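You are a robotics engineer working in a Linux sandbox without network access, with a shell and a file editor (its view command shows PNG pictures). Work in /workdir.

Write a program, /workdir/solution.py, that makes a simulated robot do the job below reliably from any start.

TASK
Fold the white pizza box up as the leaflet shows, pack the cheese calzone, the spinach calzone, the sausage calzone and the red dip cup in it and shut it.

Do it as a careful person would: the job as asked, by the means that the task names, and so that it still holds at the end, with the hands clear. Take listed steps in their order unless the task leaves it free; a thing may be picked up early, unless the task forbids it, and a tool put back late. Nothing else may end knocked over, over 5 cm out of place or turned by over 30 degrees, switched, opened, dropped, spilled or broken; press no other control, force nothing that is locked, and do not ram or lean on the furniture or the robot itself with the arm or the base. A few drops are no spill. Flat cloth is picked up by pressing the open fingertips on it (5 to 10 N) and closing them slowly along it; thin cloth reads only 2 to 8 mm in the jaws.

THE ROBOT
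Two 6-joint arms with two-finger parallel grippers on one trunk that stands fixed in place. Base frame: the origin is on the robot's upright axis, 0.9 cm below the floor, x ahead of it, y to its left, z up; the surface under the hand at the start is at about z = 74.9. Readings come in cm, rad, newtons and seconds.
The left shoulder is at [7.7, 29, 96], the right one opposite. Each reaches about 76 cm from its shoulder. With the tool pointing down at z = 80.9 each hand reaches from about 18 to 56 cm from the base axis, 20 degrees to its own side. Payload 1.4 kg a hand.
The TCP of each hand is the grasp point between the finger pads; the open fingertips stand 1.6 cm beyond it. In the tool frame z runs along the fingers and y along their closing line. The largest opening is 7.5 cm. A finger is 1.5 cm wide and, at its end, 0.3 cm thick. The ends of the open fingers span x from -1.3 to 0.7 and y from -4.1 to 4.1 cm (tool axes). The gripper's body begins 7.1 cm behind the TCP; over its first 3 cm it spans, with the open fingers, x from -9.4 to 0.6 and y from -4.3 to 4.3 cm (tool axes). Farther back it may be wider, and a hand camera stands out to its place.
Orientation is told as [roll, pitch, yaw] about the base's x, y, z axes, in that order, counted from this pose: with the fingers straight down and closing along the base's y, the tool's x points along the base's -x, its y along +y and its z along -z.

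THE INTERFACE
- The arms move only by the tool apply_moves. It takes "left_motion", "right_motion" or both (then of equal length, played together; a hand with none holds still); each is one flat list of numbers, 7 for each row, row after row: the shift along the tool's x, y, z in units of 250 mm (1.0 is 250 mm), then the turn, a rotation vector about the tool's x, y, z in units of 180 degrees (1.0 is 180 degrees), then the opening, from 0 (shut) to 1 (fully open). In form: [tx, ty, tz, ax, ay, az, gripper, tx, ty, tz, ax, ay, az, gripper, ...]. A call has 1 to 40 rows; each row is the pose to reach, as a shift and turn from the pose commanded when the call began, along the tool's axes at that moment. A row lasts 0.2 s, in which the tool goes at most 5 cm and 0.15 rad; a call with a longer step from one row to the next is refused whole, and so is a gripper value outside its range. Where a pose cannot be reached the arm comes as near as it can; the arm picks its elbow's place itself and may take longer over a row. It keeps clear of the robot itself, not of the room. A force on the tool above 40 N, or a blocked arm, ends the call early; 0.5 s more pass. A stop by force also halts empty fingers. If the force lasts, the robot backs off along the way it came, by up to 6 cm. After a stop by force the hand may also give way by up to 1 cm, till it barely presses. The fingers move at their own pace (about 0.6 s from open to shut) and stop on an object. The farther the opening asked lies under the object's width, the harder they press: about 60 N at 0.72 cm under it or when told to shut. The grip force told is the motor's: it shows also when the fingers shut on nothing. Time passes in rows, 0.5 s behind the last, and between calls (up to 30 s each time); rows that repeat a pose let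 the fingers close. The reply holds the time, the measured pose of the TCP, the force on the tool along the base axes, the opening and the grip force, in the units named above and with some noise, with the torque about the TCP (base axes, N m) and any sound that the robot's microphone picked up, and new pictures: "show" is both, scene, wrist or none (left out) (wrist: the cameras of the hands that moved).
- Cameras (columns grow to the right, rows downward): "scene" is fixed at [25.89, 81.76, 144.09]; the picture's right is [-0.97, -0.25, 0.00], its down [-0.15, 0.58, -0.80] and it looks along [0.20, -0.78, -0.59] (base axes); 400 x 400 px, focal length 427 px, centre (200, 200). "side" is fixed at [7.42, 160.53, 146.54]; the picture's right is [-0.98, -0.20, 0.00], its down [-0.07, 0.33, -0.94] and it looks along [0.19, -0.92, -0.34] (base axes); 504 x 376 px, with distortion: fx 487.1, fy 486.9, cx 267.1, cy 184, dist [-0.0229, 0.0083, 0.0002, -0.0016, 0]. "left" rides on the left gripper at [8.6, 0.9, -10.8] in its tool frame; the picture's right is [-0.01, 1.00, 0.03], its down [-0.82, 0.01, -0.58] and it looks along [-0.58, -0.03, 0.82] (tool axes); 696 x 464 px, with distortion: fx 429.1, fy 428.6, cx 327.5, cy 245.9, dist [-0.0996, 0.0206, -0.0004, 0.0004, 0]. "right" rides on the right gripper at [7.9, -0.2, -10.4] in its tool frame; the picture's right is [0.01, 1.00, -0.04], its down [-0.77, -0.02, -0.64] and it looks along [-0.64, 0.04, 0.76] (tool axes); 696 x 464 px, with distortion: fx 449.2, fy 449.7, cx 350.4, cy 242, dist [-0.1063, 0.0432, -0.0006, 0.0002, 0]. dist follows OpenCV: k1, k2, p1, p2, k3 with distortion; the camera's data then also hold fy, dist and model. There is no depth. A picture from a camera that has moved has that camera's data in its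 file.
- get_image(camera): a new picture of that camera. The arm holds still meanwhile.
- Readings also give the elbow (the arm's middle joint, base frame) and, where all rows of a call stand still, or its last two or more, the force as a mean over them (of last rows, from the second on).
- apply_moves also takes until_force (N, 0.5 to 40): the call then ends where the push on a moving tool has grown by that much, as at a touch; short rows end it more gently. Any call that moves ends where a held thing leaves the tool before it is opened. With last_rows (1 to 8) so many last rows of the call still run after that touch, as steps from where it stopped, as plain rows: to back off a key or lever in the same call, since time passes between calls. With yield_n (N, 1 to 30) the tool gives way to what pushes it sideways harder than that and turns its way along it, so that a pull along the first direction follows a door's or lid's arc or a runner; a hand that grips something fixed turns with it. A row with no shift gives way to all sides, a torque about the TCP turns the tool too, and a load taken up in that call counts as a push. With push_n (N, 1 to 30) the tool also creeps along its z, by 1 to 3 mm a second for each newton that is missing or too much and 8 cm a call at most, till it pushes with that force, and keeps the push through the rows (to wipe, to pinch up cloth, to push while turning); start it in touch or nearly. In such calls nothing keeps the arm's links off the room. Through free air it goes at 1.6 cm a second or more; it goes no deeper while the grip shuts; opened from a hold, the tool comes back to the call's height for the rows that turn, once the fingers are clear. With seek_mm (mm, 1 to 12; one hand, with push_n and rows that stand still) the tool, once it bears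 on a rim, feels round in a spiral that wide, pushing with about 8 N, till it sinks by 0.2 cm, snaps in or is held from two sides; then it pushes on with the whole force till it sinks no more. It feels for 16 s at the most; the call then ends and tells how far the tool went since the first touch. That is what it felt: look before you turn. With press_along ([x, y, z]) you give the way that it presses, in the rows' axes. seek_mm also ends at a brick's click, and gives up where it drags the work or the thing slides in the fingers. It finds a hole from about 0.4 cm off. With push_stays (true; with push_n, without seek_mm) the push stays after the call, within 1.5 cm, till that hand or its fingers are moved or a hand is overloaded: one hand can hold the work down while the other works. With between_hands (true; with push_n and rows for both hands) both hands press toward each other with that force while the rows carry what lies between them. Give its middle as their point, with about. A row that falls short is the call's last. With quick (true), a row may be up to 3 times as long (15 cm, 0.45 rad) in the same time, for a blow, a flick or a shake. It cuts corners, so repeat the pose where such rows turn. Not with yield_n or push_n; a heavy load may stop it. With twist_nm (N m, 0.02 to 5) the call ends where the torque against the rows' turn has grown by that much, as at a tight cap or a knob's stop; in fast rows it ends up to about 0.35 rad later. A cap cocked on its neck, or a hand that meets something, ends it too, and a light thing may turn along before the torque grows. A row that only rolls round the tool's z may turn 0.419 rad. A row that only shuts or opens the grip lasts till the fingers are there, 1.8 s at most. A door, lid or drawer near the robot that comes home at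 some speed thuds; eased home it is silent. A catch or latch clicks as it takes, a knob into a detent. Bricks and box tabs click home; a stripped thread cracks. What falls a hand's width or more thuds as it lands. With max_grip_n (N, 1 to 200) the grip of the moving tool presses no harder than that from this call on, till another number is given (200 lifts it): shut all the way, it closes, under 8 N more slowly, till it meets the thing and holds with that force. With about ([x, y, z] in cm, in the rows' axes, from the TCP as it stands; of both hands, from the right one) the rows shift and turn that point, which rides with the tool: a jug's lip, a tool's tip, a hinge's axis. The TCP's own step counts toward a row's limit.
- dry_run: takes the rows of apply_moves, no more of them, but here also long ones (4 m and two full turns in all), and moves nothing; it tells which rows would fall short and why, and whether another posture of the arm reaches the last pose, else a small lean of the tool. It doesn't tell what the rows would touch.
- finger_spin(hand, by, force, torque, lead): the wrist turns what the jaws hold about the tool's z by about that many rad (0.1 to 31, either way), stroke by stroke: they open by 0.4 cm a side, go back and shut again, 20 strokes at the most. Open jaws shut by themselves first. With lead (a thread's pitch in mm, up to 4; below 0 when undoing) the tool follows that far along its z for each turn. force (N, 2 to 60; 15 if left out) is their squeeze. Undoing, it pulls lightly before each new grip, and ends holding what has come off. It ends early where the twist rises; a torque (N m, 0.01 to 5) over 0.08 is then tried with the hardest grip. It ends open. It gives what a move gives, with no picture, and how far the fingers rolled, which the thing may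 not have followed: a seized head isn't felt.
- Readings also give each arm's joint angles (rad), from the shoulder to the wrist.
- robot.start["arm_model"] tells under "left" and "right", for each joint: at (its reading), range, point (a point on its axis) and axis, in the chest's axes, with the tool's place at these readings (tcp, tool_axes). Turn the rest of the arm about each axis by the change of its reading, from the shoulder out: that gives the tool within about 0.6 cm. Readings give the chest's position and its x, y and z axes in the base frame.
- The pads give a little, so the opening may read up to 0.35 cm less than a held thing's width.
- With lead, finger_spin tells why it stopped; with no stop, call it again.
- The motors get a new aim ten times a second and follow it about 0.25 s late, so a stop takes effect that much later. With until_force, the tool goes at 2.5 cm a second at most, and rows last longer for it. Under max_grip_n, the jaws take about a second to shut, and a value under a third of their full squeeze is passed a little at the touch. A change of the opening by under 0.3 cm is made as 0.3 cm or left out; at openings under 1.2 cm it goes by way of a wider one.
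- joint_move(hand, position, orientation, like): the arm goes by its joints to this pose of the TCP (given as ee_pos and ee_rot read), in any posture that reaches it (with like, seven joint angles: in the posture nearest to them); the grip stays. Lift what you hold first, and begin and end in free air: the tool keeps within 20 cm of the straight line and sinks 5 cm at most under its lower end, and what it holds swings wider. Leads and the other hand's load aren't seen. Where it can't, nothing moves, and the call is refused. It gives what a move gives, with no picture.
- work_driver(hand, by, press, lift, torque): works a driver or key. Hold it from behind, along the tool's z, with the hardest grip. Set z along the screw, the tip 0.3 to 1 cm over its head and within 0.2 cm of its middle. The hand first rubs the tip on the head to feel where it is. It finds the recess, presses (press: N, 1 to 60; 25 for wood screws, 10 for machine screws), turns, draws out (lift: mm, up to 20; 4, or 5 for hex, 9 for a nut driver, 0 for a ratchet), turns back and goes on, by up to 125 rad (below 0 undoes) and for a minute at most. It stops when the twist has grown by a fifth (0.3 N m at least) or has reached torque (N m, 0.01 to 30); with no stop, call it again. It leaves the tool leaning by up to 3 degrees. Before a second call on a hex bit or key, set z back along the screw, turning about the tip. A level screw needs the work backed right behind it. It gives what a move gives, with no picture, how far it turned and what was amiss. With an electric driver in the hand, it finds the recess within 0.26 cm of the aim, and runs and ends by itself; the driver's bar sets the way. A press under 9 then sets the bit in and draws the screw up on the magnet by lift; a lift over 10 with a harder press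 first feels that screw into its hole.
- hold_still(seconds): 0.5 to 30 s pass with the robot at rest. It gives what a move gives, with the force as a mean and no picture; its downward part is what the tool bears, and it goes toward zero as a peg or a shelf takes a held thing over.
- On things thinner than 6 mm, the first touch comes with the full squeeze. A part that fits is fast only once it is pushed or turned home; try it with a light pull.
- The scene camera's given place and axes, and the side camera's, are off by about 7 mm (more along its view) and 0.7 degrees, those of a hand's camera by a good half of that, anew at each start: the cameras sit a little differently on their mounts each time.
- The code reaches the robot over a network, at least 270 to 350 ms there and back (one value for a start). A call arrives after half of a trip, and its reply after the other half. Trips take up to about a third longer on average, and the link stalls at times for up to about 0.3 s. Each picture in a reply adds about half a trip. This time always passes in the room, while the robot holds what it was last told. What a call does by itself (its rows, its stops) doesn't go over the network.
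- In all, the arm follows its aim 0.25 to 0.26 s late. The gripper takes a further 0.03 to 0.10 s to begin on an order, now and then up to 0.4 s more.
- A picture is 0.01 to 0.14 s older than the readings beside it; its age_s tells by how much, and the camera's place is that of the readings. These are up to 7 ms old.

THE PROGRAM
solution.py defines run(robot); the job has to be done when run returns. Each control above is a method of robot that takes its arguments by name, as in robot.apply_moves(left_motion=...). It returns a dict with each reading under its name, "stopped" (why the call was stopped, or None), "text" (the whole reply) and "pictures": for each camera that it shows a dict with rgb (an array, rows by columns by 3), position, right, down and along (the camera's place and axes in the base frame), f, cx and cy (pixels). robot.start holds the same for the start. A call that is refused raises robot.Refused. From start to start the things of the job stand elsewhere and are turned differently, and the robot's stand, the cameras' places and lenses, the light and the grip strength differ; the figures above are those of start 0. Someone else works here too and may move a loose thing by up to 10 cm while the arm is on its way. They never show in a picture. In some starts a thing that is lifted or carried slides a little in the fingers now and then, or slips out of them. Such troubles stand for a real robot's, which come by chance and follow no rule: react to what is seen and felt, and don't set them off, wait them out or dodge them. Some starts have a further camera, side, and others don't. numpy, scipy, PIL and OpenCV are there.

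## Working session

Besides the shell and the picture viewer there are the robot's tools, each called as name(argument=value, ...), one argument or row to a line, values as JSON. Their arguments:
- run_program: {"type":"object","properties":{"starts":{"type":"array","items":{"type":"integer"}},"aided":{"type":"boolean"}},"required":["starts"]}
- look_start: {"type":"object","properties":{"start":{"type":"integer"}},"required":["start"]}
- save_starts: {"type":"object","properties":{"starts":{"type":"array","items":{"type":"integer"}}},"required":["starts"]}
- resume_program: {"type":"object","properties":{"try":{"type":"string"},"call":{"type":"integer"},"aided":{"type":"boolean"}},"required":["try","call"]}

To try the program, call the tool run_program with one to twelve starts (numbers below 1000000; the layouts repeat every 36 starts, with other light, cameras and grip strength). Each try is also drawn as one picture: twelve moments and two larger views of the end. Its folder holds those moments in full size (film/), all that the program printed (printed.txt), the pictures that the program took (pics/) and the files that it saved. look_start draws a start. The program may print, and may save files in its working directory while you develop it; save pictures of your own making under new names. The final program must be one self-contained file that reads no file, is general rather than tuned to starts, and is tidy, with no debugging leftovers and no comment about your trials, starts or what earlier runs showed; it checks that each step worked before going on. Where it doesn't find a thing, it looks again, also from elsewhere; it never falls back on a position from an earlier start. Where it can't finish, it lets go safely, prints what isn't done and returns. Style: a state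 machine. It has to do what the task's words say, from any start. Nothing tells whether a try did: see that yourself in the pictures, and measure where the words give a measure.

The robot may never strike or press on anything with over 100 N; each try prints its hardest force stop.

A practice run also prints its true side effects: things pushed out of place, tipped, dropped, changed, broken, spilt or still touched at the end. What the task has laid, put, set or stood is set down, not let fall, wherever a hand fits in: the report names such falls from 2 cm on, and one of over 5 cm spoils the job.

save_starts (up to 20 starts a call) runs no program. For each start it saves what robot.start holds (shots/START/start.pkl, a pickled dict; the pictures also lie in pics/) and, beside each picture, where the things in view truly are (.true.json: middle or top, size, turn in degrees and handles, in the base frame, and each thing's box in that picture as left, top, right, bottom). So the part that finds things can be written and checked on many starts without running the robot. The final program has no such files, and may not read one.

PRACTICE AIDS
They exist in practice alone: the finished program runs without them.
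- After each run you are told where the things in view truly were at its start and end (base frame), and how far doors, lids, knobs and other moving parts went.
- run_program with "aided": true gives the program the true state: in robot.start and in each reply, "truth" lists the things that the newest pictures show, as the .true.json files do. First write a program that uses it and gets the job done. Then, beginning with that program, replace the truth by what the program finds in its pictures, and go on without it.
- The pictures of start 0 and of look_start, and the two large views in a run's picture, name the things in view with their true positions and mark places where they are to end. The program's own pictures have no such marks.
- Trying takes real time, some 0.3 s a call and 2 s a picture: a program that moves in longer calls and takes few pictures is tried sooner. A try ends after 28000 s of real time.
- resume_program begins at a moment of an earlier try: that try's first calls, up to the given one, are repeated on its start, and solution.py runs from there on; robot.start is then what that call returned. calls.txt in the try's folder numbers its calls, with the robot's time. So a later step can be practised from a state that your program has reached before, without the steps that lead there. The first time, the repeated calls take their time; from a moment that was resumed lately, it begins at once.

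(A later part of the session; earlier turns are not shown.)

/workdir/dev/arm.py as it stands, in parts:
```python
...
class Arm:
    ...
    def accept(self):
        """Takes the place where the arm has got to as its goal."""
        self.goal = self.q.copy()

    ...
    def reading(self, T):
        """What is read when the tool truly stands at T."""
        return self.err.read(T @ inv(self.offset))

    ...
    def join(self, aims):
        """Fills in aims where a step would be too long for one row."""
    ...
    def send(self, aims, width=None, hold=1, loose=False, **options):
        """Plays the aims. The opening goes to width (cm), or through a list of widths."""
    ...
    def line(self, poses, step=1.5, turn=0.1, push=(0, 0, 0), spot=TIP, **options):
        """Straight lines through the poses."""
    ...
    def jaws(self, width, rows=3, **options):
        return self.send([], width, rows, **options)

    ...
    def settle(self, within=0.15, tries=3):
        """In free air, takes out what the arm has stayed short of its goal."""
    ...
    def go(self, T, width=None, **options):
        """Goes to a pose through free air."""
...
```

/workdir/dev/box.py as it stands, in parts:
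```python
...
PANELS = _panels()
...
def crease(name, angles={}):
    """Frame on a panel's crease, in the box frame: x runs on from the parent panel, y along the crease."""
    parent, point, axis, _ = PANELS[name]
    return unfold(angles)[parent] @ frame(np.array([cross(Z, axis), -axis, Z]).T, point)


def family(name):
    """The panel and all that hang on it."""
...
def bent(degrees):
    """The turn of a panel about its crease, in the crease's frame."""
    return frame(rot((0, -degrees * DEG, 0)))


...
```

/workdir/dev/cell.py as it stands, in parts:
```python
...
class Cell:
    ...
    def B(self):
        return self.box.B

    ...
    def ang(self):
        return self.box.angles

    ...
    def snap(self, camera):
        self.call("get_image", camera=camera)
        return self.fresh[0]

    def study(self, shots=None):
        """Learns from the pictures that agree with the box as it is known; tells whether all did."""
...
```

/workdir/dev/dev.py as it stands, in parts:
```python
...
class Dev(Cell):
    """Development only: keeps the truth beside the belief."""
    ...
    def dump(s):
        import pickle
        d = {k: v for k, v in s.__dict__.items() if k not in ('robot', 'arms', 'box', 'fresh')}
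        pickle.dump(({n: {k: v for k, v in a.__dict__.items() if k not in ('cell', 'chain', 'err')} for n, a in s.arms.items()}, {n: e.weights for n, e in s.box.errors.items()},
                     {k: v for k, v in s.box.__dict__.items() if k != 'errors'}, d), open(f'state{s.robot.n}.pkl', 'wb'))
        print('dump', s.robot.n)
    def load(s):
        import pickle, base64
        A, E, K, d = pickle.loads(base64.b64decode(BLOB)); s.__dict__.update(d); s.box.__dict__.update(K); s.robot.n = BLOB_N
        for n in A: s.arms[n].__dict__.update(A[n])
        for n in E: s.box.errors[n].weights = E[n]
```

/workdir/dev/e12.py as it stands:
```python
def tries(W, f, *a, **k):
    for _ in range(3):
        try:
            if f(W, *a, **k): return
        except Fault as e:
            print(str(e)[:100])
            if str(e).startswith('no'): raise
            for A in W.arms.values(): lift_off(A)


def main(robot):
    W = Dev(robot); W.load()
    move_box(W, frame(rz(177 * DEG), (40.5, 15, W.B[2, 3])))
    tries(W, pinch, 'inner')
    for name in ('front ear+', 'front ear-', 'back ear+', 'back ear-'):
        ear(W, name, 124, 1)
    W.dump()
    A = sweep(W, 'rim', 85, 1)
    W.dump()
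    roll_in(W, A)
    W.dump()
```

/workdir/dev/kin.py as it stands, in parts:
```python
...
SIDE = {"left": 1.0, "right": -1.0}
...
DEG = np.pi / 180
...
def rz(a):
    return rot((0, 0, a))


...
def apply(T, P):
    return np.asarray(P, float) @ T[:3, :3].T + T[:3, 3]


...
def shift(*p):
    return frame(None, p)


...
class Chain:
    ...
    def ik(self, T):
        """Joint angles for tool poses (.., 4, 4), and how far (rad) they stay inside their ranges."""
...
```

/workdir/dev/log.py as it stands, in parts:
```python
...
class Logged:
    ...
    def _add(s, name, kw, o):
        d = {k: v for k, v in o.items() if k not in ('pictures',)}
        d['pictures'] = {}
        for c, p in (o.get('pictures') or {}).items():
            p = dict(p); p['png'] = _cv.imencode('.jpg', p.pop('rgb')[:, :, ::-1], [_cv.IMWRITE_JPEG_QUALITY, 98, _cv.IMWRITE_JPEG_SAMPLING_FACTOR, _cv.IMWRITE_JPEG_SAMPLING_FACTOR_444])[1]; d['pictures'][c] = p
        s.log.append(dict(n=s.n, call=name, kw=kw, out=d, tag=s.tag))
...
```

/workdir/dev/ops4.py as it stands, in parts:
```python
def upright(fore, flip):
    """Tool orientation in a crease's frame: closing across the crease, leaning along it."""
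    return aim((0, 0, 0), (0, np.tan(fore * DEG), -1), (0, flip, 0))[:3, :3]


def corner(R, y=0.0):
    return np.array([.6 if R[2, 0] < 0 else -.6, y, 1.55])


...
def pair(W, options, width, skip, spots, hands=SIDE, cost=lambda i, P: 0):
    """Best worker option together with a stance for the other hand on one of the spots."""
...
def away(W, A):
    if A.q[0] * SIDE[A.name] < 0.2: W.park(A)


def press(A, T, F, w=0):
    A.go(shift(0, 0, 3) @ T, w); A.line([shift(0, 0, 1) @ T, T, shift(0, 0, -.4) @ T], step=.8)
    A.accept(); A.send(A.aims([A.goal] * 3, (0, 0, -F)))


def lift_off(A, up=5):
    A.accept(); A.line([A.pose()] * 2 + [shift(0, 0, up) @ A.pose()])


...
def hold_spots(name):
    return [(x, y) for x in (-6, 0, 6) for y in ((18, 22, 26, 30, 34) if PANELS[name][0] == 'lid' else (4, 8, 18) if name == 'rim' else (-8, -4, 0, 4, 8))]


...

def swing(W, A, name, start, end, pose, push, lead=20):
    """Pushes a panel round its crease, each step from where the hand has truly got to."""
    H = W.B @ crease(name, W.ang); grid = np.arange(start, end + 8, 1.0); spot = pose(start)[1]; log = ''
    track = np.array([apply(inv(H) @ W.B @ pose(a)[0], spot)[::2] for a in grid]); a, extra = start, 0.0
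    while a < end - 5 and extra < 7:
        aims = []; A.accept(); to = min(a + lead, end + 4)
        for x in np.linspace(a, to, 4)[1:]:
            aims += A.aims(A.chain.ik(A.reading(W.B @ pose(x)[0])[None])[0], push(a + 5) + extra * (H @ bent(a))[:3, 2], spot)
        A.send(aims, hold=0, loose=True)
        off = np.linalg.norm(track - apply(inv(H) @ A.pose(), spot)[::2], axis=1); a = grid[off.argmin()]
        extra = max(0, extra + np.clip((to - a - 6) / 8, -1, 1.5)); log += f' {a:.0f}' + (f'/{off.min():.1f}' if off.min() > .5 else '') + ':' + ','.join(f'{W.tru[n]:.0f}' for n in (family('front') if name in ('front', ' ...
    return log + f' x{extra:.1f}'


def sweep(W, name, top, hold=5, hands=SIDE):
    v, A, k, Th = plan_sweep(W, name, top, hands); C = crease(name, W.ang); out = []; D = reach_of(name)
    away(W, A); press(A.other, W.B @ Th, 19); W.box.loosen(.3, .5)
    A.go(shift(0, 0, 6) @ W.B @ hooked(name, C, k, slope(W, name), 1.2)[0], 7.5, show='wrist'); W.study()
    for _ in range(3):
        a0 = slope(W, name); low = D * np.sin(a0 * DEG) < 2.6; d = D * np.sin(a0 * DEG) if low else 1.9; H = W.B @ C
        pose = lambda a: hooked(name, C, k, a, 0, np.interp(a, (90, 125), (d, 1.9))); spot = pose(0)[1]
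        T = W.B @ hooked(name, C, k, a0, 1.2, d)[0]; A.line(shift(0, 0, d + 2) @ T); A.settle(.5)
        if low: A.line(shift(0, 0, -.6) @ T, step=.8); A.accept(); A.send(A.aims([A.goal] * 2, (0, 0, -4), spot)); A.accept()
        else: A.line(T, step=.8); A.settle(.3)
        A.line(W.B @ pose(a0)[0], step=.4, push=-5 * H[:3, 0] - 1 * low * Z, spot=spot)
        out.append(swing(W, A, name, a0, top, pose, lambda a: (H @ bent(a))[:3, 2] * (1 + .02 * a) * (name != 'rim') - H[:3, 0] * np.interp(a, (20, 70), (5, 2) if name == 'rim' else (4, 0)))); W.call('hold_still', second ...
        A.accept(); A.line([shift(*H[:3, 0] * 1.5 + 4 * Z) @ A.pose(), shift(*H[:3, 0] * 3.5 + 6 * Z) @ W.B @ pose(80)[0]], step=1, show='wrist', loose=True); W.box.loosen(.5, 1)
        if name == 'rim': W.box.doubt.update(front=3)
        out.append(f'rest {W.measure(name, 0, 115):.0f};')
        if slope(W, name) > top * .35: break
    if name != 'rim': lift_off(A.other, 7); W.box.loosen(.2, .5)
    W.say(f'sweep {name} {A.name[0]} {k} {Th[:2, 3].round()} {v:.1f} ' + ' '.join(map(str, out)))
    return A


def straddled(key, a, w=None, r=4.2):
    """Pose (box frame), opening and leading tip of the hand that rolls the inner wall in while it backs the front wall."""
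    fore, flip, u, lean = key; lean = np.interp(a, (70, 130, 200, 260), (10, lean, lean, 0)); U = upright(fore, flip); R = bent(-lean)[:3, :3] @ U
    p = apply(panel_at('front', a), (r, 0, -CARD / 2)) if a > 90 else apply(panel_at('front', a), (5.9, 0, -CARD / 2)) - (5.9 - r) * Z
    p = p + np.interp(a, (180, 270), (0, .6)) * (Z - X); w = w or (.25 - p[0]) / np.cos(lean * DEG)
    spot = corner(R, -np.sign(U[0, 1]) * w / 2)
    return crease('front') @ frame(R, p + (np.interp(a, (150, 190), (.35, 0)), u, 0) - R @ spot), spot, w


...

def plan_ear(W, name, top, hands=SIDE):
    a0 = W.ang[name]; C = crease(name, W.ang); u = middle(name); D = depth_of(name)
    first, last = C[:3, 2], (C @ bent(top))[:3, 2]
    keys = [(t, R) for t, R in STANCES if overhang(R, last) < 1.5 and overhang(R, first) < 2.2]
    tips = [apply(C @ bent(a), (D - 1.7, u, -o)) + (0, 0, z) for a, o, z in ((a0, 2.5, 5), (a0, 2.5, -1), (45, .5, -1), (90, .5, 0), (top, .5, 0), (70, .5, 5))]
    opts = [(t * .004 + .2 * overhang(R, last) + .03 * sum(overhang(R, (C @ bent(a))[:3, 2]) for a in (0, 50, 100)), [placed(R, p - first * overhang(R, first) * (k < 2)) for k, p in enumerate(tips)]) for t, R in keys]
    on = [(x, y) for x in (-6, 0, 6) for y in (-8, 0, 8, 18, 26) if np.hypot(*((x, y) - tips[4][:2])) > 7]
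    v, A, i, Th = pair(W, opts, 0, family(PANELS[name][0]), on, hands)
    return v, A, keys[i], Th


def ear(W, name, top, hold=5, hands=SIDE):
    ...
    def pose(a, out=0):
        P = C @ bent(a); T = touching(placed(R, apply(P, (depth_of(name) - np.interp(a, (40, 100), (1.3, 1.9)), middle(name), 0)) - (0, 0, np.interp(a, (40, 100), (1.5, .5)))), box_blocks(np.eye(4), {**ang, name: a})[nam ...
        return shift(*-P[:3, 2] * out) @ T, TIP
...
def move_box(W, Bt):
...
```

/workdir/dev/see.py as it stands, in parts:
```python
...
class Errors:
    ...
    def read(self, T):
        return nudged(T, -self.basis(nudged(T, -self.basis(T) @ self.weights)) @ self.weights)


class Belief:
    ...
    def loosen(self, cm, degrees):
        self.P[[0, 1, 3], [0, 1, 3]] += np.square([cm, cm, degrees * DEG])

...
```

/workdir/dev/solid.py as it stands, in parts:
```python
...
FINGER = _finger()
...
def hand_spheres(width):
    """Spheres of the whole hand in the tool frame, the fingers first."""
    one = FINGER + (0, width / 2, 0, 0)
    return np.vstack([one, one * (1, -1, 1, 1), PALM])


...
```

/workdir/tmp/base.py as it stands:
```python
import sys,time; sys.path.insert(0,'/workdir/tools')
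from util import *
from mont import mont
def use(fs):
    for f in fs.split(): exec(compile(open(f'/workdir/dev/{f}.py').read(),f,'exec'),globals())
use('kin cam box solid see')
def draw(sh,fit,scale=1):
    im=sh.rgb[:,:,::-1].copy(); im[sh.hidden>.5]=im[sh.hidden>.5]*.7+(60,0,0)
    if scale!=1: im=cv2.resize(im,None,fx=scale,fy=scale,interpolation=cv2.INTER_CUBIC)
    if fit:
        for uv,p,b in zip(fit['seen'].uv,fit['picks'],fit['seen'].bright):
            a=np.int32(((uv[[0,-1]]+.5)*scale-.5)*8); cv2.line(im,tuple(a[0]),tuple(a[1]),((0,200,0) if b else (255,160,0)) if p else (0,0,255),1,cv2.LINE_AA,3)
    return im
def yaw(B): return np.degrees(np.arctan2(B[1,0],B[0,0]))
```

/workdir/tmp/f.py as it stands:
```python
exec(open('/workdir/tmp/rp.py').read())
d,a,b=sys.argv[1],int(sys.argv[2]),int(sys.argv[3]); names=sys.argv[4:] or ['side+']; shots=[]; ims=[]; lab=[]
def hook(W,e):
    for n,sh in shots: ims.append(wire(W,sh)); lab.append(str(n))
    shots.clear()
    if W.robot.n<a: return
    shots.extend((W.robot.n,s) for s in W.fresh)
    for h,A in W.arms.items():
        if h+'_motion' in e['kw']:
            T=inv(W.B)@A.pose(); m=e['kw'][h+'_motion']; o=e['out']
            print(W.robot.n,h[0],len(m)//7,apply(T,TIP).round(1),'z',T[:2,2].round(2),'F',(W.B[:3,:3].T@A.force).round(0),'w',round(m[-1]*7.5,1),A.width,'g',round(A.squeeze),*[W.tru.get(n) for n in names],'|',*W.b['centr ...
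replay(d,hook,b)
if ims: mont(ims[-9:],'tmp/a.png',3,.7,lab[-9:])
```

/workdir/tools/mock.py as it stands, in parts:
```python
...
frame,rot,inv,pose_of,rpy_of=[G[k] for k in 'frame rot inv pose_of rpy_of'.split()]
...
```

```bash
cd /workdir && python3 tmp/f.py 045 225 247 front rim inner 'front ear+' 'front ear-' side+ side- && cat tmp/rp.py
```

```text
225 l 7 [ -0.1 -27.2   3.2] z [-0.33  0.16] F [-1. -0.  2.] w 7.5 7.43 g 0 4.9 0.9 21.8 66.8 69.0 79.0 74.7 | 40.4 14.7  
226 l 4 [ -0.2 -27.5   1.2] z [-0.34  0.16] F [ 5. -0. 16.] w 7.5 7.41 g 0 4.9 0.9 21.8 66.8 69.0 79.0 74.7 | 40.4 14.7  
227 l 2 [ -0.3 -27.4   1.1] z [-0.34  0.16] F [ 5. -1. 25.] w 7.5 7.38 g 0 4.9 0.9 21.8 66.8 69.0 79.0 74.7 | 40.4 14.7  
228 l 2 [ -0.2 -27.4   1. ] z [-0.34  0.16] F [ 5. -1. 28.] w 7.5 7.38 g 0 4.9 0.9 21.8 66.8 69.0 79.0 74.7 | 40.4 14.7  
229 l 2 [ -0.1 -27.4   0.8] z [-0.35  0.16] F [ 7.  1. 32.] w 7.5 7.36 g 0 4.9 0.9 21.8 66.8 69.0 79.0 74.7 | 40.4 14.7  
230 l 3 [ -0.1 -26.    1.2] z [-0.35  0.11] F [-4. -4.  0.] w 7.5 7.45 g 1 4.9 0.9 21.8 66.8 69.0 79.0 74.7 | 40.4 14.7  
231 l 3 [  0.2 -24.7   2.1] z [-0.35  0.13] F [-4. -7. -0.] w 7.5 7.38 g 0 4.7 3.8 28.4 66.8 69.0 79.0 74.7 | 40.3 14.7  
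232 l 3 [  0.2 -23.8   3.1] z [-0.36  0.13] F [-2. -7.  1.] w 7.5 7.38 g 0 4.8 8.2 37.9 66.8 69.0 79.0 74.7 | 40.3 14.7  
233 l 3 [  0.1 -22.1   4. ] z [-0.35  0.16] F [-2. -7.  1.] w 7.5 7.38 g 0 5.6 12.1 53.6 66.8 69.0 79.0 74.7 | 40.3 14.7  
234 l 3 [  0.  -20.1   5.1] z [-0.34  0.21] F [-3. -7.  0.] w 7.5 7.41 g 0 15.0 11.9 66.0 66.8 69.0 79.0 74.7 | 40.3 14.7  
235 l 3 [  0.1 -18.6   6.1] z [-0.34  0.22] F [-4. -6. -0.] w 7.5 7.41 g 0 27.6 12.0 69.5 66.8 69.0 79.0 74.7 | 40.3 14.7  
236 l 3 [  0.1 -16.5   6. ] z [-0.36  0.25] F [-4. -6.  2.] w 7.5 7.41 g 0 38.2 12.3 86.1 69.2 69.0 79.0 74.7 | 40.3 14.7  
237 l 3 [  0.  -14.3   6. ] z [-0.36  0.27] F [-2. -6.  3.] w 7.5 7.41 g 0 56.0 11.4 93.0 87.8 88.4 79.0 74.7 | 40.3 14.7  
238 l 3 [  0.1 -10.9   5. ] z [-0.35  0.32] F [ 0. -1. 11.] w 7.5 7.45 g 1 89.5 9.7 88.1 129.8 130.9 79.0 74.7 | 40.3 14.7  
239 l 3 [  0.1 -10.2   4.4] z [-0.35  0.34] F [  7. -12.  28.] w 7.5 7.43 g 0 92.5 12.1 85.6 135.7 136.8 79.0 74.7 | 40.3 14.7  
240 l 3 [  0.1 -10.1   4.4] z [-0.34  0.34] F [  7. -12.  30.] w 7.5 7.43 g 0 92.5 13.4 84.4 135.8 136.8 79.0 74.7 | 40.3 14.7  
241 l 4 [ -0.  -10.1   4.4] z [-0.34  0.34] F [  7. -11.  29.] w 7.5 7.43 g 0 92.5 13.6 84.2 135.7 136.7 79.0 74.7 | 40.3 14.7  
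242 l 3 [  0.  -10.1   4.4] z [-0.35  0.34] F [  6. -12.  30.] w 7.5 7.43 g 0 92.5 13.7 84.0 135.6 136.5 79.0 74.7 | 40.3 14.7  
243 l 3 [  0.  -10.1   4.4] z [-0.33  0.34] F [  6. -11.  31.] w 7.5 7.43 g 0 92.5 13.8 83.9 135.5 136.4 79.0 74.7 | 40.3 14.7  
244 l 5 [ -0.1 -10.1   4.3] z [-0.34  0.33] F [ 7. -9. 29.] w 7.5 7.43 g 0 92.5 13.4 84.3 135.3 136.1 79.0 74.7 | 40.4 14.7  
245 l 8 [-0.3 -8.6  5.4] z [-0.36  0.33] F [ 1. -4. 10.] w 4.5 4.53 g 1 92.5 11.5 86.0 134.8 135.6 79.0 85.5 | 40.4 14.7  
246 l 6 [-0.4 -8.4  5.4] z [-0.35  0.31] F [ 2. -1.  4.] w 3.2 4.55 g 8 91.9 9.2 88.8 111.0 133.7 79.0 85.2 | 40.4 14.7  stopped in row 5 (left hand): the force on the tool passed i
247 r 3 [ 0.3 18.9 -0.4] z [-0.    0.01] F [ 0. -2. 22.] w 0.0 0.0 g 41 91.3 8.1 90.2 103.1 132.5 79.0 85.0 | 40.4 14.7  
"""Replays a run's own program against its log; hook(W,e) is called after each call."""
import sys,os; sys.path.insert(0,'/workdir/tools')
exec(open('/workdir/tmp/base.py').read())
def replay(run,hook,upto=9999,quiet=True):
    d=sorted(glob.glob(f'/workdir/runs/{run}*'))[0]; L=loadlog(d); G=globals()
    exec(compile(open(d+'/solution.py').read(),'solution.py','exec'),G); os.chdir('/workdir/tmp')
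    class Stop(BaseException): pass
    class R:
        start=L[0]['out']; n=0; k=0
        class Refused(Exception): pass
        def __getattr__(s,name):
            def f(**kw):
                s.k+=1; s.n+=1
                if s.k>=len(L) or s.n>upto: raise Stop
                return L[s.k]['out']
            return f
    r=R(); c0=Cell.call
    def call(W,*a,**k):
        o=c0(W,*a,**k); G['W']=W; hook(W,L[r.k]); return o
    Cell.call=call
    if quiet: Dev.say=Dev.dump=lambda *a,**k:None
    try: main(r)
    except (Stop,Fault) as e: pass
    os.chdir('/workdir')
def wire(W,sh,scale=1,ang=None):
    im=cv2.resize(sh.rgb[:,:,::-1],None,fx=scale,fy=scale,interpolation=cv2.INTER_CUBIC); W.box.place(sh); px=lambda P:np.int32(((sh.project(P)+.5)*scale-.5)*8)
    for n,T in unfold(ang or W.ang).items():
        o=PANELS[n][3]; o=np.c_[o,np.full(len(o),CARD/2)]
        for a,b in zip(o,np.roll(o,1,0)):
            u=px(apply(W.B@T,np.linspace(a,b,20))); u=u[(np.abs(u)<9000*scale).all(1)]
            if len(u)>1: cv2.polylines(im,[u],0,(0,160,0),1,cv2.LINE_AA,3)
    for A in W.arms.values():
        for u in px(apply(A.pose(),[(.7,s*(A.width/2+.1),1.35) for s in(1,-1)])): cv2.circle(im,tuple(u),12,(0,0,255),-1,cv2.LINE_AA,3)
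    return im
```

View /workdir/tmp/a.png

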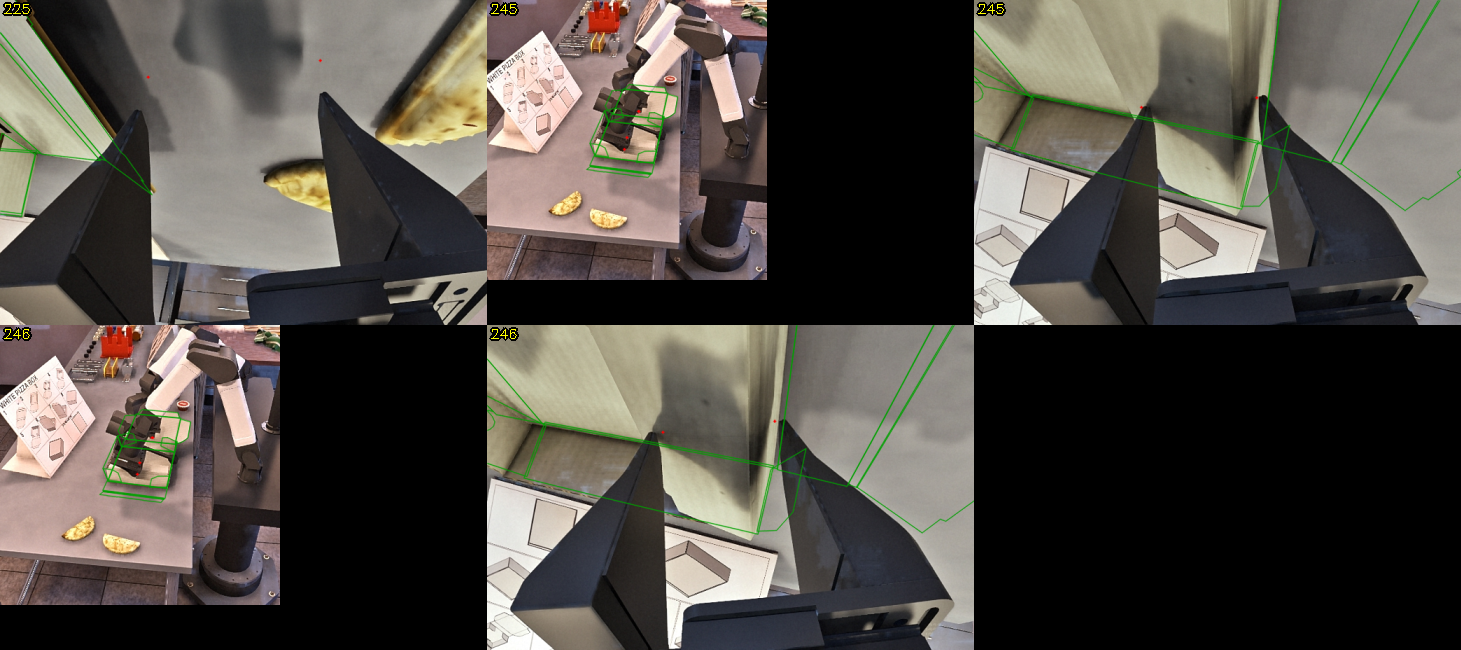

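```bash
cd /workdir && cp dev/ops4.py dev/ops5.py && python3 - <<'E'
import re
s=open('dev/ops5.py').read()
a=s.index('def swing('); b=s.index('def sweep(')
s=s[:a]+'''def swing(W, A, name, start, end, pose, push, lead=20):
    """Pushes a panel round its crease, each step from where the hand has truly got to."""
    H = W.B @ crease(name, W.ang); grid = np.arange(start, end + 8, 1.0); log = ''
    track = np.array([apply(inv(H) @ W.B @ p[0], p[1]) * (1, 0, 1) for p in map(pose, grid)]); a, extra, bias = start, 0.0, np.zeros(3)
    while a < end - 5 and extra < 7:
        aims = []; A.accept(); to = min(a + lead, end + 4); steps = [pose(x) for x in np.linspace(a, to, 4)[1:]]
        for T, spot, *_ in steps:
            aims += A.aims(A.chain.ik(A.reading(shift(*H[:3, :3] @ bias) @ W.B @ T)[None])[0], push(a + 5) + extra * (H @ bent(a))[:3, 2], spot)
        A.send(aims, [s[2] for s in steps] if _ else None, hold=0, loose=True)
        if _: spot = spot * [1, A.width / max(_[0], .1), 1]
        off = track - apply(inv(H) @ A.pose(), spot) * (1, 0, 1); i = np.linalg.norm(off, axis=1).argmin(); a = grid[i]; d = np.linalg.norm(off[i])
        if name == 'front' and a > 40: bias = np.clip(bias * .9 + .5 * off[i], -.8, .8)
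        extra = max(0, extra + np.clip((to - a - 6) / 8, -1, 1.5)); log += f' {a:.0f}' + (f'/{d:.1f}' if d > .5 else '') + ':' + ','.join(f'{W.tru[n]:.0f}' for n in (family('front') + ['front ear-', 'side-'] if name in ('front', 'rim') else (name, PANELS[name][0]) if 'ear' in name else [name]))
    return log + f' x{extra:.1f}'


'''+s[b:]
a=s.index('def straddled('); b=s.index('def plan_ear(')
s=s[:a]+'''def straddled(key, a, out=0.0, r=3.8):
    """Pose (box frame), leading tip and opening of the hand that rolls the inner wall in while it backs the front wall."""
    fore, flip, u, lean = key; lean = np.interp(a, (155, 190, 235), (lean, 15, 0)); U = upright(fore, flip); R = bent(-lean)[:3, :3] @ U
    front = np.interp(a, (35, 70, 150), (0, 12, 89)); rim = np.interp(a, (20, 70, 215, 270), (0, 10, 25, 80))
    top = bent(front) @ shift(5.31, 0, 0) @ bent(rim) @ shift(.68, 0, 0); P = top @ bent(a - front - rim)
    p = apply(P, (r, 0, -.3))
    if a < 95 - lean:
        p = apply(P, (5.27, 0, -.3)); d = bent(95 - lean)[:3, 0]; p = p - d * min(5.27 - r, p[2] / d[2])
    w = (5.31 * np.cos(front * DEG) + .15 - p[0]) / np.cos(lean * DEG) if a > 105 else 0
    w = w and max(w, 1.3); spot = corner(R, -np.sign(U[0, 1]) * (w / 2 + .1))
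    return crease('front') @ frame(R, p + (out, u, 0) - R @ spot), spot, w


def roll_in(W):
    keys = list(itertools.product(range(-30, 31, 10), (1, -1), (0, -2, 2), (35, 28))); a0 = W.ang['inner']
    opts = [(abs(k[0]) * .005 + abs(k[2]) * .02 + (35 - k[3]) * .03, [shift(0, 0, z) @ straddled(k, a, o)[0] for a, o, z in ((a0, 1.5, 5), (a0, 1.5, 0), (150, 0, 0), (190, 0, 0), (268, 0, 0))]) for k in keys]
    v, A, i, Th = pair(W, opts, 4, family('front'), hold_spots('rim'), SIDE, lambda i, P: .04 * np.abs(P[:, 0])); k = keys[i]
    away(W, A); press(A.other, W.B @ Th, 19); W.box.loosen(.3, .5)
    A.go(W.B @ opts[i][1][0], 0, show='wrist'); W.study(); H = W.B @ crease('front'); T, spot, _ = straddled(k, a0, 1.5); T = shift(0, 0, -apply(T, spot)[2]) @ W.B @ T
    A.line(shift(0, 0, 2) @ T); A.settle(.5); A.line(shift(0, 0, -.6) @ T, step=.8); A.accept(); A.send(A.aims([A.goal] * 2, (0, 0, -4), spot)); A.accept()
    A.line(shift(*-1.7 * H[:3, 0]) @ A.pose(), step=.4, push=-5 * H[:3, 0] - Z, spot=spot)
    say = lambda t: W.say(t, A, only=family('front') + ['side+', 'side-', 'front ear+', 'front ear-'])
    push = lambda a: (H @ bent(a))[:3, 2] * 1.5 - H[:3, 0] * np.interp(a, (20, 70), (4, 0))
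    say(f'roll {k} {v:.1f}' + swing(W, A, 'front', a0, 170, lambda a: straddled(k, a), push)); W.snap(A.name); W.dump()
    say(swing(W, A, 'front', 168, 258, lambda a: straddled(k, a), push, 16)); W.snap(A.name); W.dump()
    for w in (1.25, .9, .5): A.jaws(w, loose=True, show='both'); say(f'sq {A.squeeze}')
    A.jaws(3, loose=True); say('open'); lift_off(A, 8); W.snap(A.name); say('up')


'''+s[b:]
open('dev/ops5.py','w').write(s)
s=open('dev/e12.py').read()
s=s[:s.index('def main')]
open('dev/tries.py','w').write(s)
open('dev/e13.py','w').write('''def main(robot):
    W = Dev(robot); W.load()
    move_box(W, frame(rz(177 * DEG), (40, 15, W.B[2, 3])))
    for name in ('side+', 'side-'): sweep(W, name, 166, 1)
    tries(W, pinch, 'inner')
    W.dump()
    for name in ('front ear+', 'front ear-', 'back ear+', 'back ear-'):
        ear(W, name, 138, 1)
    W.dump()
    roll_in(W)
    W.dump()
''')
E
./blob 039 90; ./mk kin cam box solid see arm cell dev blob ops5 tries e13 && python3 tools/mock.py 039:90 2>&1 | cut -c1-150 | tail -22
```

```text
[97] move l ('side+', 0, -1, 0) 1.0 w0.0 [40. 15.] side+=80 side-=80(75) | 37.5 17.5 -178.0 
[113] sweep side+ l (20, 1, -3, -20, -20) [7. 1.] 0.7  101:80 119:80 139:80 159:80 170:80 x0.0 rest 62; side+=80(62) side-=80(75) | 37.5 17.5 -178.0 
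[129] sweep side- l (-20, -1, 0, -3, -5) [7. 4.] 0.6  95:80 115:80 135:80 154:80 170:80 x0.0 rest 62; side+=80(62) side-=80(62) | 37.5 17.5 -178.0 
[139] pinch inner l (0, 1, 0, 36) 0.5 i[-1.8  0.  -0.1] w4.970000000000001 g10 o-0.7 4.65 peak 0.0 side+=80(62) side-=80(62) | 37.5 17.5 -178.0 
dump 139
[155] ear front ear+ l 0 0.8  18:-1,80 46:-1,80 74:-1,80 102:-1,80 130:-1,80 142:-1,80 x0.0 side 79.8 side+=80(62) side-=80(62) | 37.5 17.5 -178.0 
[171] ear front ear- l 0 0.7  18:-1,80 46:-1,80 74:-1,80 102:-1,80 130:-1,80 142:-1,80 x0.0 side 80.3 side+=80(62) side-=80(62) | 37.5 17.5 -178.0 
  File "solution.py", line 1342, in main
    ear(W, name, 138, 1)
  File "solution.py", line 1295, in ear
    v, A, (t, R), Th = plan_ear(W, name, top, hands); a0 = W.ang[name]; ang = dict(W.ang); C = crease(name, ang)
  File "solution.py", line 1290, in plan_ear
    v, A, i, Th = pair(W, opts, 0, family(PANELS[name][0]), on, hands)
  File "solution.py", line 1121, in pair
    if not best[0]: raise Fault('no pair')
Fault: no pair
calls 171 cpu 4.9
```

resume_program(
  try="039_start18",
  call=90,
  aided=true,
)

```text
start 18: the program ran to its end; ended at 601 s after 166 calls; force stops 0; side effects: calzone box lid is still touched; picture: runs/046_start18/film.png
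truly, at the start (base frame, cm): white pizza box middle [39.9, 17.2, 74.6], turned 179.0 degrees; cheese calzone middle [41.4, 52.7, 75.5], turned -9.0 degrees; white pizza box inside top [39.9, 17.0, 74.7], turned 179.0 degrees; spinach calzone middle [53.3, 48.8, 75.5], turned 56.0 degrees; sausage calzone middle [35.0, -42.9, 75.5], turned 136.0 degrees; red dip cup middle [29.2, -29.8, 75.7], turned 164.0 degrees; white pizza box right front ear middle [27.4, 30.8, 74.6], turned to -0.0 degrees (shut 90.0, open 0.0); white pizza box right side middle [27.1, 17.5, 74.6], turned to 0.0 degrees (shut 90.0, open 0.0); white pizza box front wall middle [40.2, 30.5, 74.6], turned to -0.0 degrees (shut 90.0, open 0.0); white pizza box wall top middle [40.3, 33.5, 74.6], turned to -0.0 degrees (shut 90.0, open 0.0); white pizza box inner wall middle [40.4, 36.4, 74.6], turned to 0.0 degrees (shut 90.0, open 0.0); white pizza box lid flap middle [39.0, -21.3, 74.6], turned to 0.0 degrees (shut 90.0, open 0.0); white pizza box right back ear middle [26.8, 4.3, 74.6], turned to 0.0 degrees (shut 90.0, open 0.0); white pizza box left front ear middle [53.0, 30.1, 74.6], turned to -0.0 degrees (shut 90.0, open 0.0); white pizza box back wall middle [39.6, 3.9, 74.6], turned to -0.0 degrees (shut 90.0, open 0.0); white pizza box left side middle [52.7, 16.9, 74.6], turned to 0.0 degrees (shut 90.0, open 0.0)
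truly, at the end (base frame, cm): white pizza box middle [41.1, 15.5, 74.6], turned 177.0 degrees; cheese calzone middle [41.4, 52.7, 75.5], turned -9.0 degrees; white pizza box inside top [41.1, 15.3, 74.7], turned 177.0 degrees; spinach calzone middle [53.3, 48.8, 75.5], turned 56.0 degrees; sausage calzone middle [35.0, -42.9, 75.5], turned 136.0 degrees; red dip cup middle [29.2, -29.8, 75.7], turned 164.0 degrees; white pizza box back wall middle [40.3, 2.2, 74.6], turned to -0.0 degrees (shut 90.0, open 0.0); white pizza box inner wall middle [41.8, 28.7, 82.4], turned to 18.7 degrees (shut 90.0, open 0.0); white pizza box lid middle [39.6, -10.6, 74.6], turned to 0.0 degrees (shut 90.0, open 0.0); white pizza box wall top middle [41.8, 28.9, 79.5], turned to 19.1 degrees (shut 90.0, open 0.0); white pizza box right back ear middle [32.2, 5.2, 78.0], turned to 81.1 degrees (shut 90.0, open 0.0); white pizza box left back ear middle [48.9, 4.2, 78.1], turned to 81.0 degrees (shut 90.0, open 0.0); white pizza box front wall middle [41.8, 27.5, 76.9], turned to 58.7 degrees (shut 90.0, open 0.0); white pizza box left front ear middle [50.1, 25.8, 78.1], turned to 80.5 degrees (shut 90.0, open 0.0); white pizza box right front ear middle [33.4, 26.6, 78.0], turned to 82.6 degrees (shut 90.0, open 0.0); white pizza box right lid wing middle [27.8, -10.3, 74.6], turned to 0.1 degrees (shut 90.0, open 0.0)
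truly, parts that move: white pizza box right front ear turns from 90 (shut) to 0 (open) degrees: -0 at the start, -40.9 to 148.4 on the way, 82.6 at the end; white pizza box right side turns from 90 (shut) to 0 (open) degrees: 0 at the start, 0 to 150.2 on the way, 82.4 at the end; white pizza box front wall turns from 90 (shut) to 0 (open) degrees: -0 at the start, -3.3 to 102.8 on the way, 58.7 at the end; white pizza box wall top turns from 90 (shut) to 0 (open) degrees: -0 at the start, -0.3 to 37.5 on the way, 19.1 at the end; white pizza box inner wall turns from 90 (shut) to 0 (open) degrees: 0 at the start, 0 to 39 on the way, 18.7 at the end; white pizza box lid flap turns from 90 (shut) to 0 (open) degrees: 0 at the start, 0 to 0 on the way, 0 at the end; white pizza box right back ear turns from 90 (shut) to 0 (open) degrees: 0 at the start, -40.8 to 146.6 on the way, 81.1 at the end; white pizza box left front ear turns from 90 (shut) to 0 (open) degrees: -0 at the start, -10.7 to 139.5 on the way, 80.5 at the end
:136 138:140 141:142 144:145 146:146 148:148 x7.0 rest 77; be+=-17(0) fe+=-17(0) side+=88(77) side-=80(74) | 41.0 15.5 177.0 
[140] sweep side- l (-20, -1, 0, -3, -5) [ 7. -0.] 0.6  93/0.5:96 105:106 113:112 121:120 130/0.5:128 139/0.5:135 143/0.6:135 151/0.6:137 156/0.6:138 157/0.6:139 157/0.7:140 x7.6 rest 78; be+=-17(0) fe+=-17(0) side+=88(77) side-=83(78) | 41.0 15.6 177.0 
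[150] pinch inner l (0, 1, 0, 46) 0.5 i[-1.7 -0.1  0.3] w5.08 g5 o-0.0 4.78 peak 35.4 be+=-17(0) fe+=-17(0) inner=12(16) side+=88(77) side-=83(79) | 41.0 15.5 177.0 
dump 150
  look 155 left 14 0.66 [-0.31 -0.24 -0.05]
[168] ear front ear+ l 0 0.9  14:6,89 39:25,93 59:44,96 81/0.6:74,92 110:118,91 142:148,84 x0.0 side 84.1 fe+=82 inner=12 side+=82 | 41.0 15.5 177.0 
[184] ear front ear- l 15 0.9  17:14,84 46:40,85 73:67,85 100:95,80 131:128,74 142:138,74 x0.0 side 74.3 fe+=82 fe-=77 inner=12 side-=74 | 41.0 15.5 177.0 
[203] ear back ear+ l 15 0.8  19:14,88 47:37,90 74/0.5:67,90 100:101,87 128:133,86 145:147,84 x0.0 side 83.5 be+=81(88) fe+=82 side+=82 side-=74 | 41.0 15.5 177.0 
[220] ear back ear- r 30 0.8  17:7,75 41:33,81 63:56,82 87:83,82 114:123,80 144:147,72 x0.0 side 72.5 be+=81(88) be-=81 fe+=82 fe-=77 side+=82 side-=72 | 41.0 15.5 177.0 
dump 220
[241] roll (-20, 1, 0, 35) 0.8 30/0.6:0,4,20,77,72 46/0.7:4,9,28,77,72 61:8,14,37,77,72 76:16,14,39,77,72 89:24,10,32,76,72 106:59,5,22,78,72 124:82,4,21,87,72 141:93,11,32,98,72 154/0.6:96,20,38,109,72 162:97,26,38,116,72 164:98,27,37,117,72 167:98,29,37,122,72 x1.5 front=98 fe+=140 fe-=122 inner=37 rim=29 | l [-0.6 -9.4  6.4] F[-0. -6.  5.] w4.42 | 41.1 15.5 177.0 
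dump 242
[249]  169:99,30,36,124,72 170:100,30,36,126,72 172:100,32,36,128,72 173:100,32,36,128,72 175:100,33,36,129,72 176:100,34,36,130,72 176:100,35,36,131,72 x7.8 front=100 fe+=134 fe-=131 inner=36 rim=35 | l [-0.6 -9.2  6.1] F[ 3. -5. 14.] w4.44 | 41.1 15.5 177.0 
dump 250
[251] sq 3.3 front=100 fe+=137 fe-=135 inner=33 rim=36 | l [-0.7 -8.8  6.4] F[ 1. -3. 14.] w1.31 | 41.1 15.5 177.0 
[252] sq 5.0 front=101 fe+=137 fe-=134 inner=30 rim=38 | l [-0.7 -8.9  6.3] F[ 2. -2. 13.] w0.92 | 41.1 15.5 177.0 
[253] sq 2.4 front=101 fe+=136 fe-=134 inner=28 rim=37 | l [-0.7 -8.9  6.3] F[ 2. -1. 11.] w0.55 | 41.1 15.5 177.0 
[254] open front=103 fe+=142 fe-=140 inner=28 rim=37 | l [-0.7 -9.6  6.1] F[ 1. -2. 10.] w2.97 | 41.1 15.5 177.0 
[256] up front=59 fe+=83 fe-=80 inner=19 rim=19 | l [ -0.9 -10.1  14. ] F[-1.  0. -2.] w2.97 | 41.1 15.5 177.0 
dump 256
calls 256 cpu 9.0
```

```bash
cd /workdir && ./lp | head -3 | cut -c1-330; python3 tmp/f.py 046 221 256 front rim inner 'front ear+' 'front ear-' | cut -c1-120 | sed -n '5,22p'
```

```text
/workdir/runs/046_start18
[97] move l ('side+', 0, -1, 0) 1.0 w0.21 [40.  15.3] side+=80 side-=80(74) | 41.0 15.5 177.0 
[116] sweep side+ l (20, 1, 0, -10, -10) [-0.  4.] 0.7  101:100 120:122 134:136 138:140 141:142 144:145 146:146 148:148 x7.0 rest 77; be+=-17(0) fe+=-17(0) side+=88(77) sTraceback (most recent call last):
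  File "/workdir/tmp/f.py", line 12, in <module>
    replay(d,hook,b)
    ~~~~~~^^^^^^^^^^
  File "<string>", line 22, in replay
  File "solution.py", line 1342, in main
  File "solution.py", line 1295, in ear
  File "solution.py", line 1290, in plan_ear
  File "solution.py", line 1112, in pair
  File "solution.py", line 1096, in ranked
ValueError: matmul: Input operand 1 has a mismatch in its core dimension 0, with gufunc signature (n?,k),(k,m?)->(n?,m?) (size 0 is different from 4)
```

View /workdir/tmp/a.png

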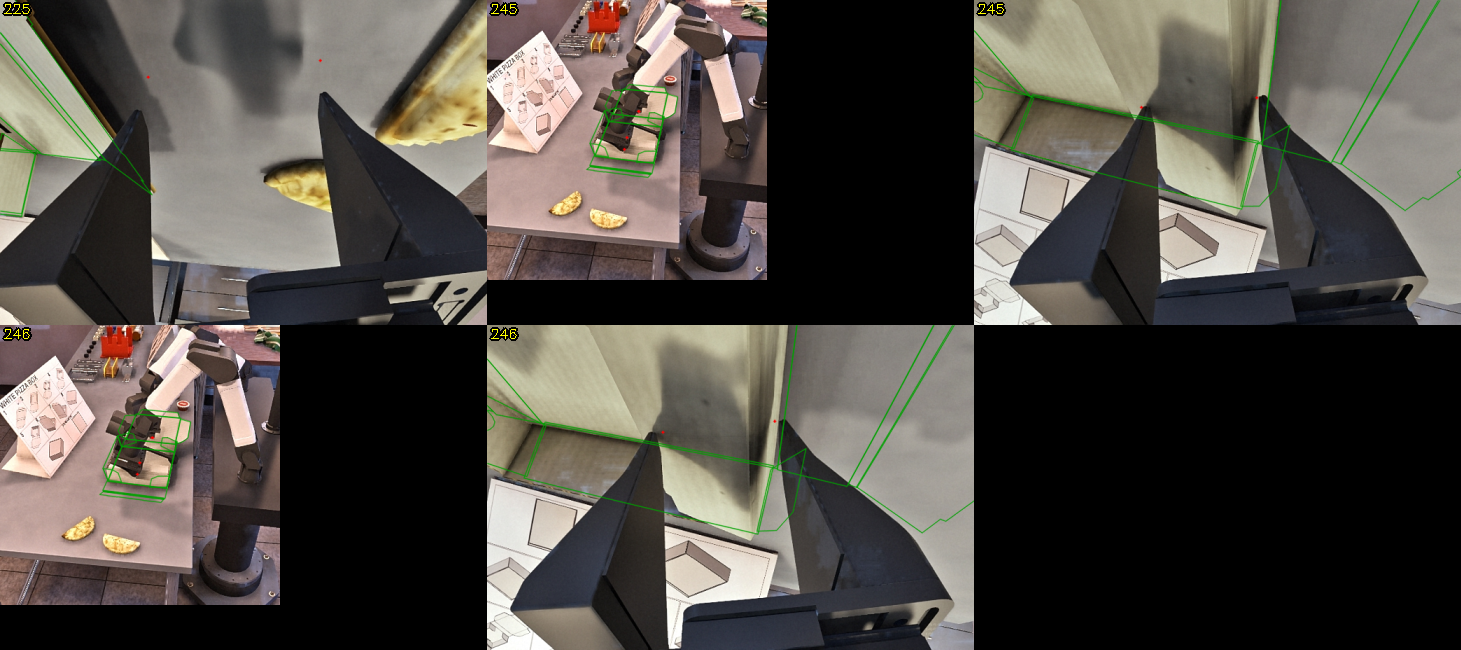

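```bash
cd /workdir && python3 - <<'E'
s=open('dev/ops5.py').read()
a=s.index('def straddled('); b=s.index('def plan_ear(')
s=s[:a]+'''def straddled(key, a, front, r, lean, gap=None, out=0.0):
    """Pose (box frame), leading tip and opening of the hand that rolls the inner wall in while it backs the front wall."""
    fore, flip, u = key; U = upright(fore, flip); R = bent(-lean)[:3, :3] @ U; rim = np.interp(a, (20, 70, 215, 270), (0, 10, 25, 80))
    P = bent(front) @ shift(5.31, 0, 0) @ bent(rim) @ shift(.68, 0, 0) @ bent(a - front - rim); p = apply(P, (r, 0, -.3))
    if a < 95 - lean:
        p = apply(P, (5.27, 0, -.3)); d = bent(95 - lean)[:3, 0]; p = p - d * min(5.27 - r, p[2] / d[2])
    w = 0 if gap is None else np.clip((5.31 * np.cos(front * DEG) + gap - p[0]) / np.cos(lean * DEG), 1.3, 7.5); spot = corner(R, -np.sign(U[0, 1]) * (w / 2 + .1))
    return crease('front') @ frame(R, p + (out, u, 0) - R @ spot), spot, w


def carried(k, a, out=0):
    return straddled(k, a, np.interp(a, (40, 95, 160), (0, 13, 80)), 4.1, np.interp(a, (22, 55, 120, 175), (35, 5, 5, 22)), np.interp(a, (110, 150), (0, 1.5)) if a > 110 else None, out)


def rolled(k, a):
    return straddled(k, a, np.interp(a, (200, 240), (85, 88)), np.interp(a, (155, 200, 235, 260), (3.4, 3.0, 3.0, 4.0)), np.interp(a, (160, 200, 240), (35, 15, 0)), .1)


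def touched(W, A, level, force):
    """Learns the fingers' true length from a touch at a known height."""
    S = hand_spheres(A.width)[:2 * len(FINGER)]; low = (apply(A.pose(), S[:, :3])[:, 2] - S[:, 3]).min() + .03 * force - level
    A.offset = A.offset @ shift(0, 0, .6 * np.clip(low, -.7, .7)); return low


def roll_in(W):
    keys = list(itertools.product(range(-30, 31, 10), (1, -1), (0, -2, 2))); a0 = W.ang['inner']
    opts = [(abs(k[0]) * .005 + abs(k[2]) * .02, [shift(0, 0, z) @ carried(k, a, o)[0] for a, o, z in ((a0, 1.5, 5), (a0, 1.5, 0), (100, 0, 0))] + [rolled(k, a)[0] for a in (155, 268)]) for k in keys]
    v, A, i, Th = pair(W, opts, 4, family('front'), hold_spots('rim'), SIDE, lambda i, P: .04 * np.abs(P[:, 0])); k = keys[i]
    away(W, A); press(A.other, W.B @ Th, 19); W.box.loosen(.3, .5)
    A.go(W.B @ opts[i][1][0], 0, show='wrist'); W.study(); H = W.B @ crease('front'); T, spot, _ = carried(k, a0, 1.5); T = shift(0, 0, -apply(T, spot)[2]) @ W.B @ T
    A.line(shift(0, 0, 2) @ T); A.settle(.5); A.line(shift(0, 0, -.6) @ T, step=.8); A.accept(); A.send(A.aims([A.goal] * 2, (0, 0, -4), spot)); A.accept(); dz = touched(W, A, W.table, 4)
    A.line(shift(*-1.7 * H[:3, 0]) @ A.pose(), step=.4, push=-5 * H[:3, 0] - Z, spot=spot)
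    say = lambda t: W.say(t, A, only=family('front') + ['side+', 'side-', 'front ear+', 'front ear-'])
    push = lambda a: (H @ bent(a))[:3, 2] * 1.5 * (a > 70) - H[:3, 0] * np.interp(a, (20, 70), (4, 0))
    say(f'roll {k} {v:.1f} dz{dz:.1f}' + swing(W, A, 'front', a0, 180, lambda a: carried(k, a), push))
    for steps, F in (([(186, 85, r, 20, g) for r, g in zip(np.linspace(3.7, 3.6, 5), np.linspace(1.7, .1, 5))], 4), ([(a, 85, 3.5, l, .1) for a, l in ((178, 24), (170, 28), (162, 32), (155, 35))], 0)):
        P = [straddled(k, *s) for s in steps]; A.accept()
        A.line([W.B @ p[0] for p in P], 9, 1, -F * Z, P[0][1], width=[p[2] for p in P], loose=True, show='both'); say('step')
    W.dump()
    say(swing(W, A, 'front', 160, 258, lambda a: rolled(k, a), lambda a: 2 * push(a), 20)); W.snap(A.name); W.dump()
    for w in (1.25, .9, .5): A.jaws(w, loose=True, show='both'); say(f'sq {A.squeeze}')
    A.jaws(3, loose=True); say('open'); lift_off(A, 8); W.snap(A.name); say('up')


'''+s[b:]
s=s.replace("(family('front') + ['front ear-', 'side-'] if","(family('front') + ['front ear+', 'front ear-'] if")
open('dev/ops5.py','w').write(s)
open('dev/e14.py','w').write('''def main(robot):
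    W = Dev(robot); W.load()
    roll_in(W)
    W.dump()
''')
s=open('dev/log.py').read()
s=s.replace("_cv.imencode('.jpg', p.pop('rgb')[:, :, ::-1], [_cv.IMWRITE_JPEG_QUALITY, 98, _cv.IMWRITE_JPEG_SAMPLING_FACTOR, _cv.IMWRITE_JPEG_SAMPLING_FACTOR_444])[1]","_cv.imencode('.png', p.pop('rgb')[:, :, ::-1])[1]")
open('dev/log_png.py','w').write(s)
E
ls -la runs/046_start18/log.pkl runs/046_start18/pics | head -8; ls runs/046_start18/pics | wc -l; grep -n "def loadlog" -A12 tools/util.py; cat blob
./blob 046 220; ./mk kin cam box solid see arm cell dev blob ops5 tries e14 && python3 tools/mock.py 046:220 2>&1 | cut -c1-150 | tail -22; tail -3 runs/046_start18/calls.txt | cut -c1-150
```

```text
-rw-r--r-- 1 agent agent 5441022 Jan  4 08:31 runs/046_start18/log.pkl

runs/046_start18/pics:
total 12068
drwxr-xr-x 2 agent agent   4096 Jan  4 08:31 .
drwxr-xr-x 4 agent agent   4096 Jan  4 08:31 ..
-rw-r--r-- 1 agent agent    275 Jan  1  1970 121_left.json
-rw-r--r-- 1 agent agent 445929 Jan  1  1970 121_left.png
58
28:def loadlog(d):
29-    L=pickle.load(open(d+'/log.pkl','rb'))
30-    for e in L:
31-        for p in e['out']['pictures'].values():
32-            p['rgb']=cv2.imdecode(p.pop('png'),1)[:,:,::-1].copy()
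33-    return L
34-def lastrun(k=1):
35-    return sorted(glob.glob('/workdir/runs/*'),key=lambda s:int(s.split('/')[-1].split('_')[0]))[-k]
#!/usr/bin/env python3
import sys,glob,base64
f=glob.glob(f'/workdir/runs/{sys.argv[1]}*/state{sys.argv[2]}.pkl')[0]
open('/workdir/dev/blob.py','w').write(f"BLOB_N = {sys.argv[2]}\nBLOB = '{base64.b64encode(open(f,'rb').read()).decode()}'\n")
[238] roll (-20, 1, 0) 0.8 dz-0.5 33:0,-0,12,82,77 53:0,-0,12,82,77 73:0,-0,12,82,77 93:0,-0,12,82,77 113:0,-0,12,82,77 134:0,-0,12,82,77 153:0,-0,12,
[239] step front=0 fe+=82 fe-=77 side+=82 side-=72 | l [-0.5 -9.4  5.3] F[0. 0. 0.] w4.161414099694697 | 41.0 15.5 177.0 
[240] step front=0 fe+=82 fe-=77 side+=82 side-=72 | l [-0.5 -9.8  6.7] F[0. 0. 0.] w4.0376082338766315 | 41.0 15.5 177.0 
dump 240
[245]  180:0,-0,12,82,77 200:0,-0,12,82,77 218:0,-0,12,82,77 239:0,-0,12,82,77 260:0,-0,12,82,77 x0.0 front=0 fe+=82 fe-=77 side+=82 side-=72 | l [ -0
dump 246
[247] sq 10.0 front=0 fe+=82 fe-=77 side+=82 side-=72 | l [ -0.4 -10.2   1.9] F[0. 0. 0.] w1.25 | 41.0 15.5 177.0 
[248] sq 10.0 front=0 fe+=82 fe-=77 side+=82 side-=72 | l [ -0.4 -10.2   1.9] F[0. 0. 0.] w0.9 | 41.0 15.5 177.0 
[249] sq 10.0 front=0 fe+=82 fe-=77 side+=82 side-=72 | l [ -0.4 -10.2   1.9] F[0. 0. 0.] w0.5 | 41.0 15.5 177.0 
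[250] open front=0 fe+=82 fe-=77 side+=82 side-=72 | l [ -0.4 -10.2   1.9] F[0. 0. 0.] w3.0 | 41.0 15.5 177.0 
[252] up front=0 fe+=82 fe-=77 side+=82 side-=72 | l [ -0.5 -10.3   9.9] F[0. 0. 0.] w3.0 | 41.0 15.5 177.0 
dump 252
calls 252 cpu 0.6
254 597.9 s apply_moves
255 600.5 s apply_moves
256 600.9 s get_image
```

```bash
cd /workdir && mv dev/log_png.py dev/log.py && df -h . | tail -1 && ./mk kin cam box solid see arm cell dev blob ops5 tries e14
```

```text
/dev/vda        252G  2.0G   80G   3% /
```

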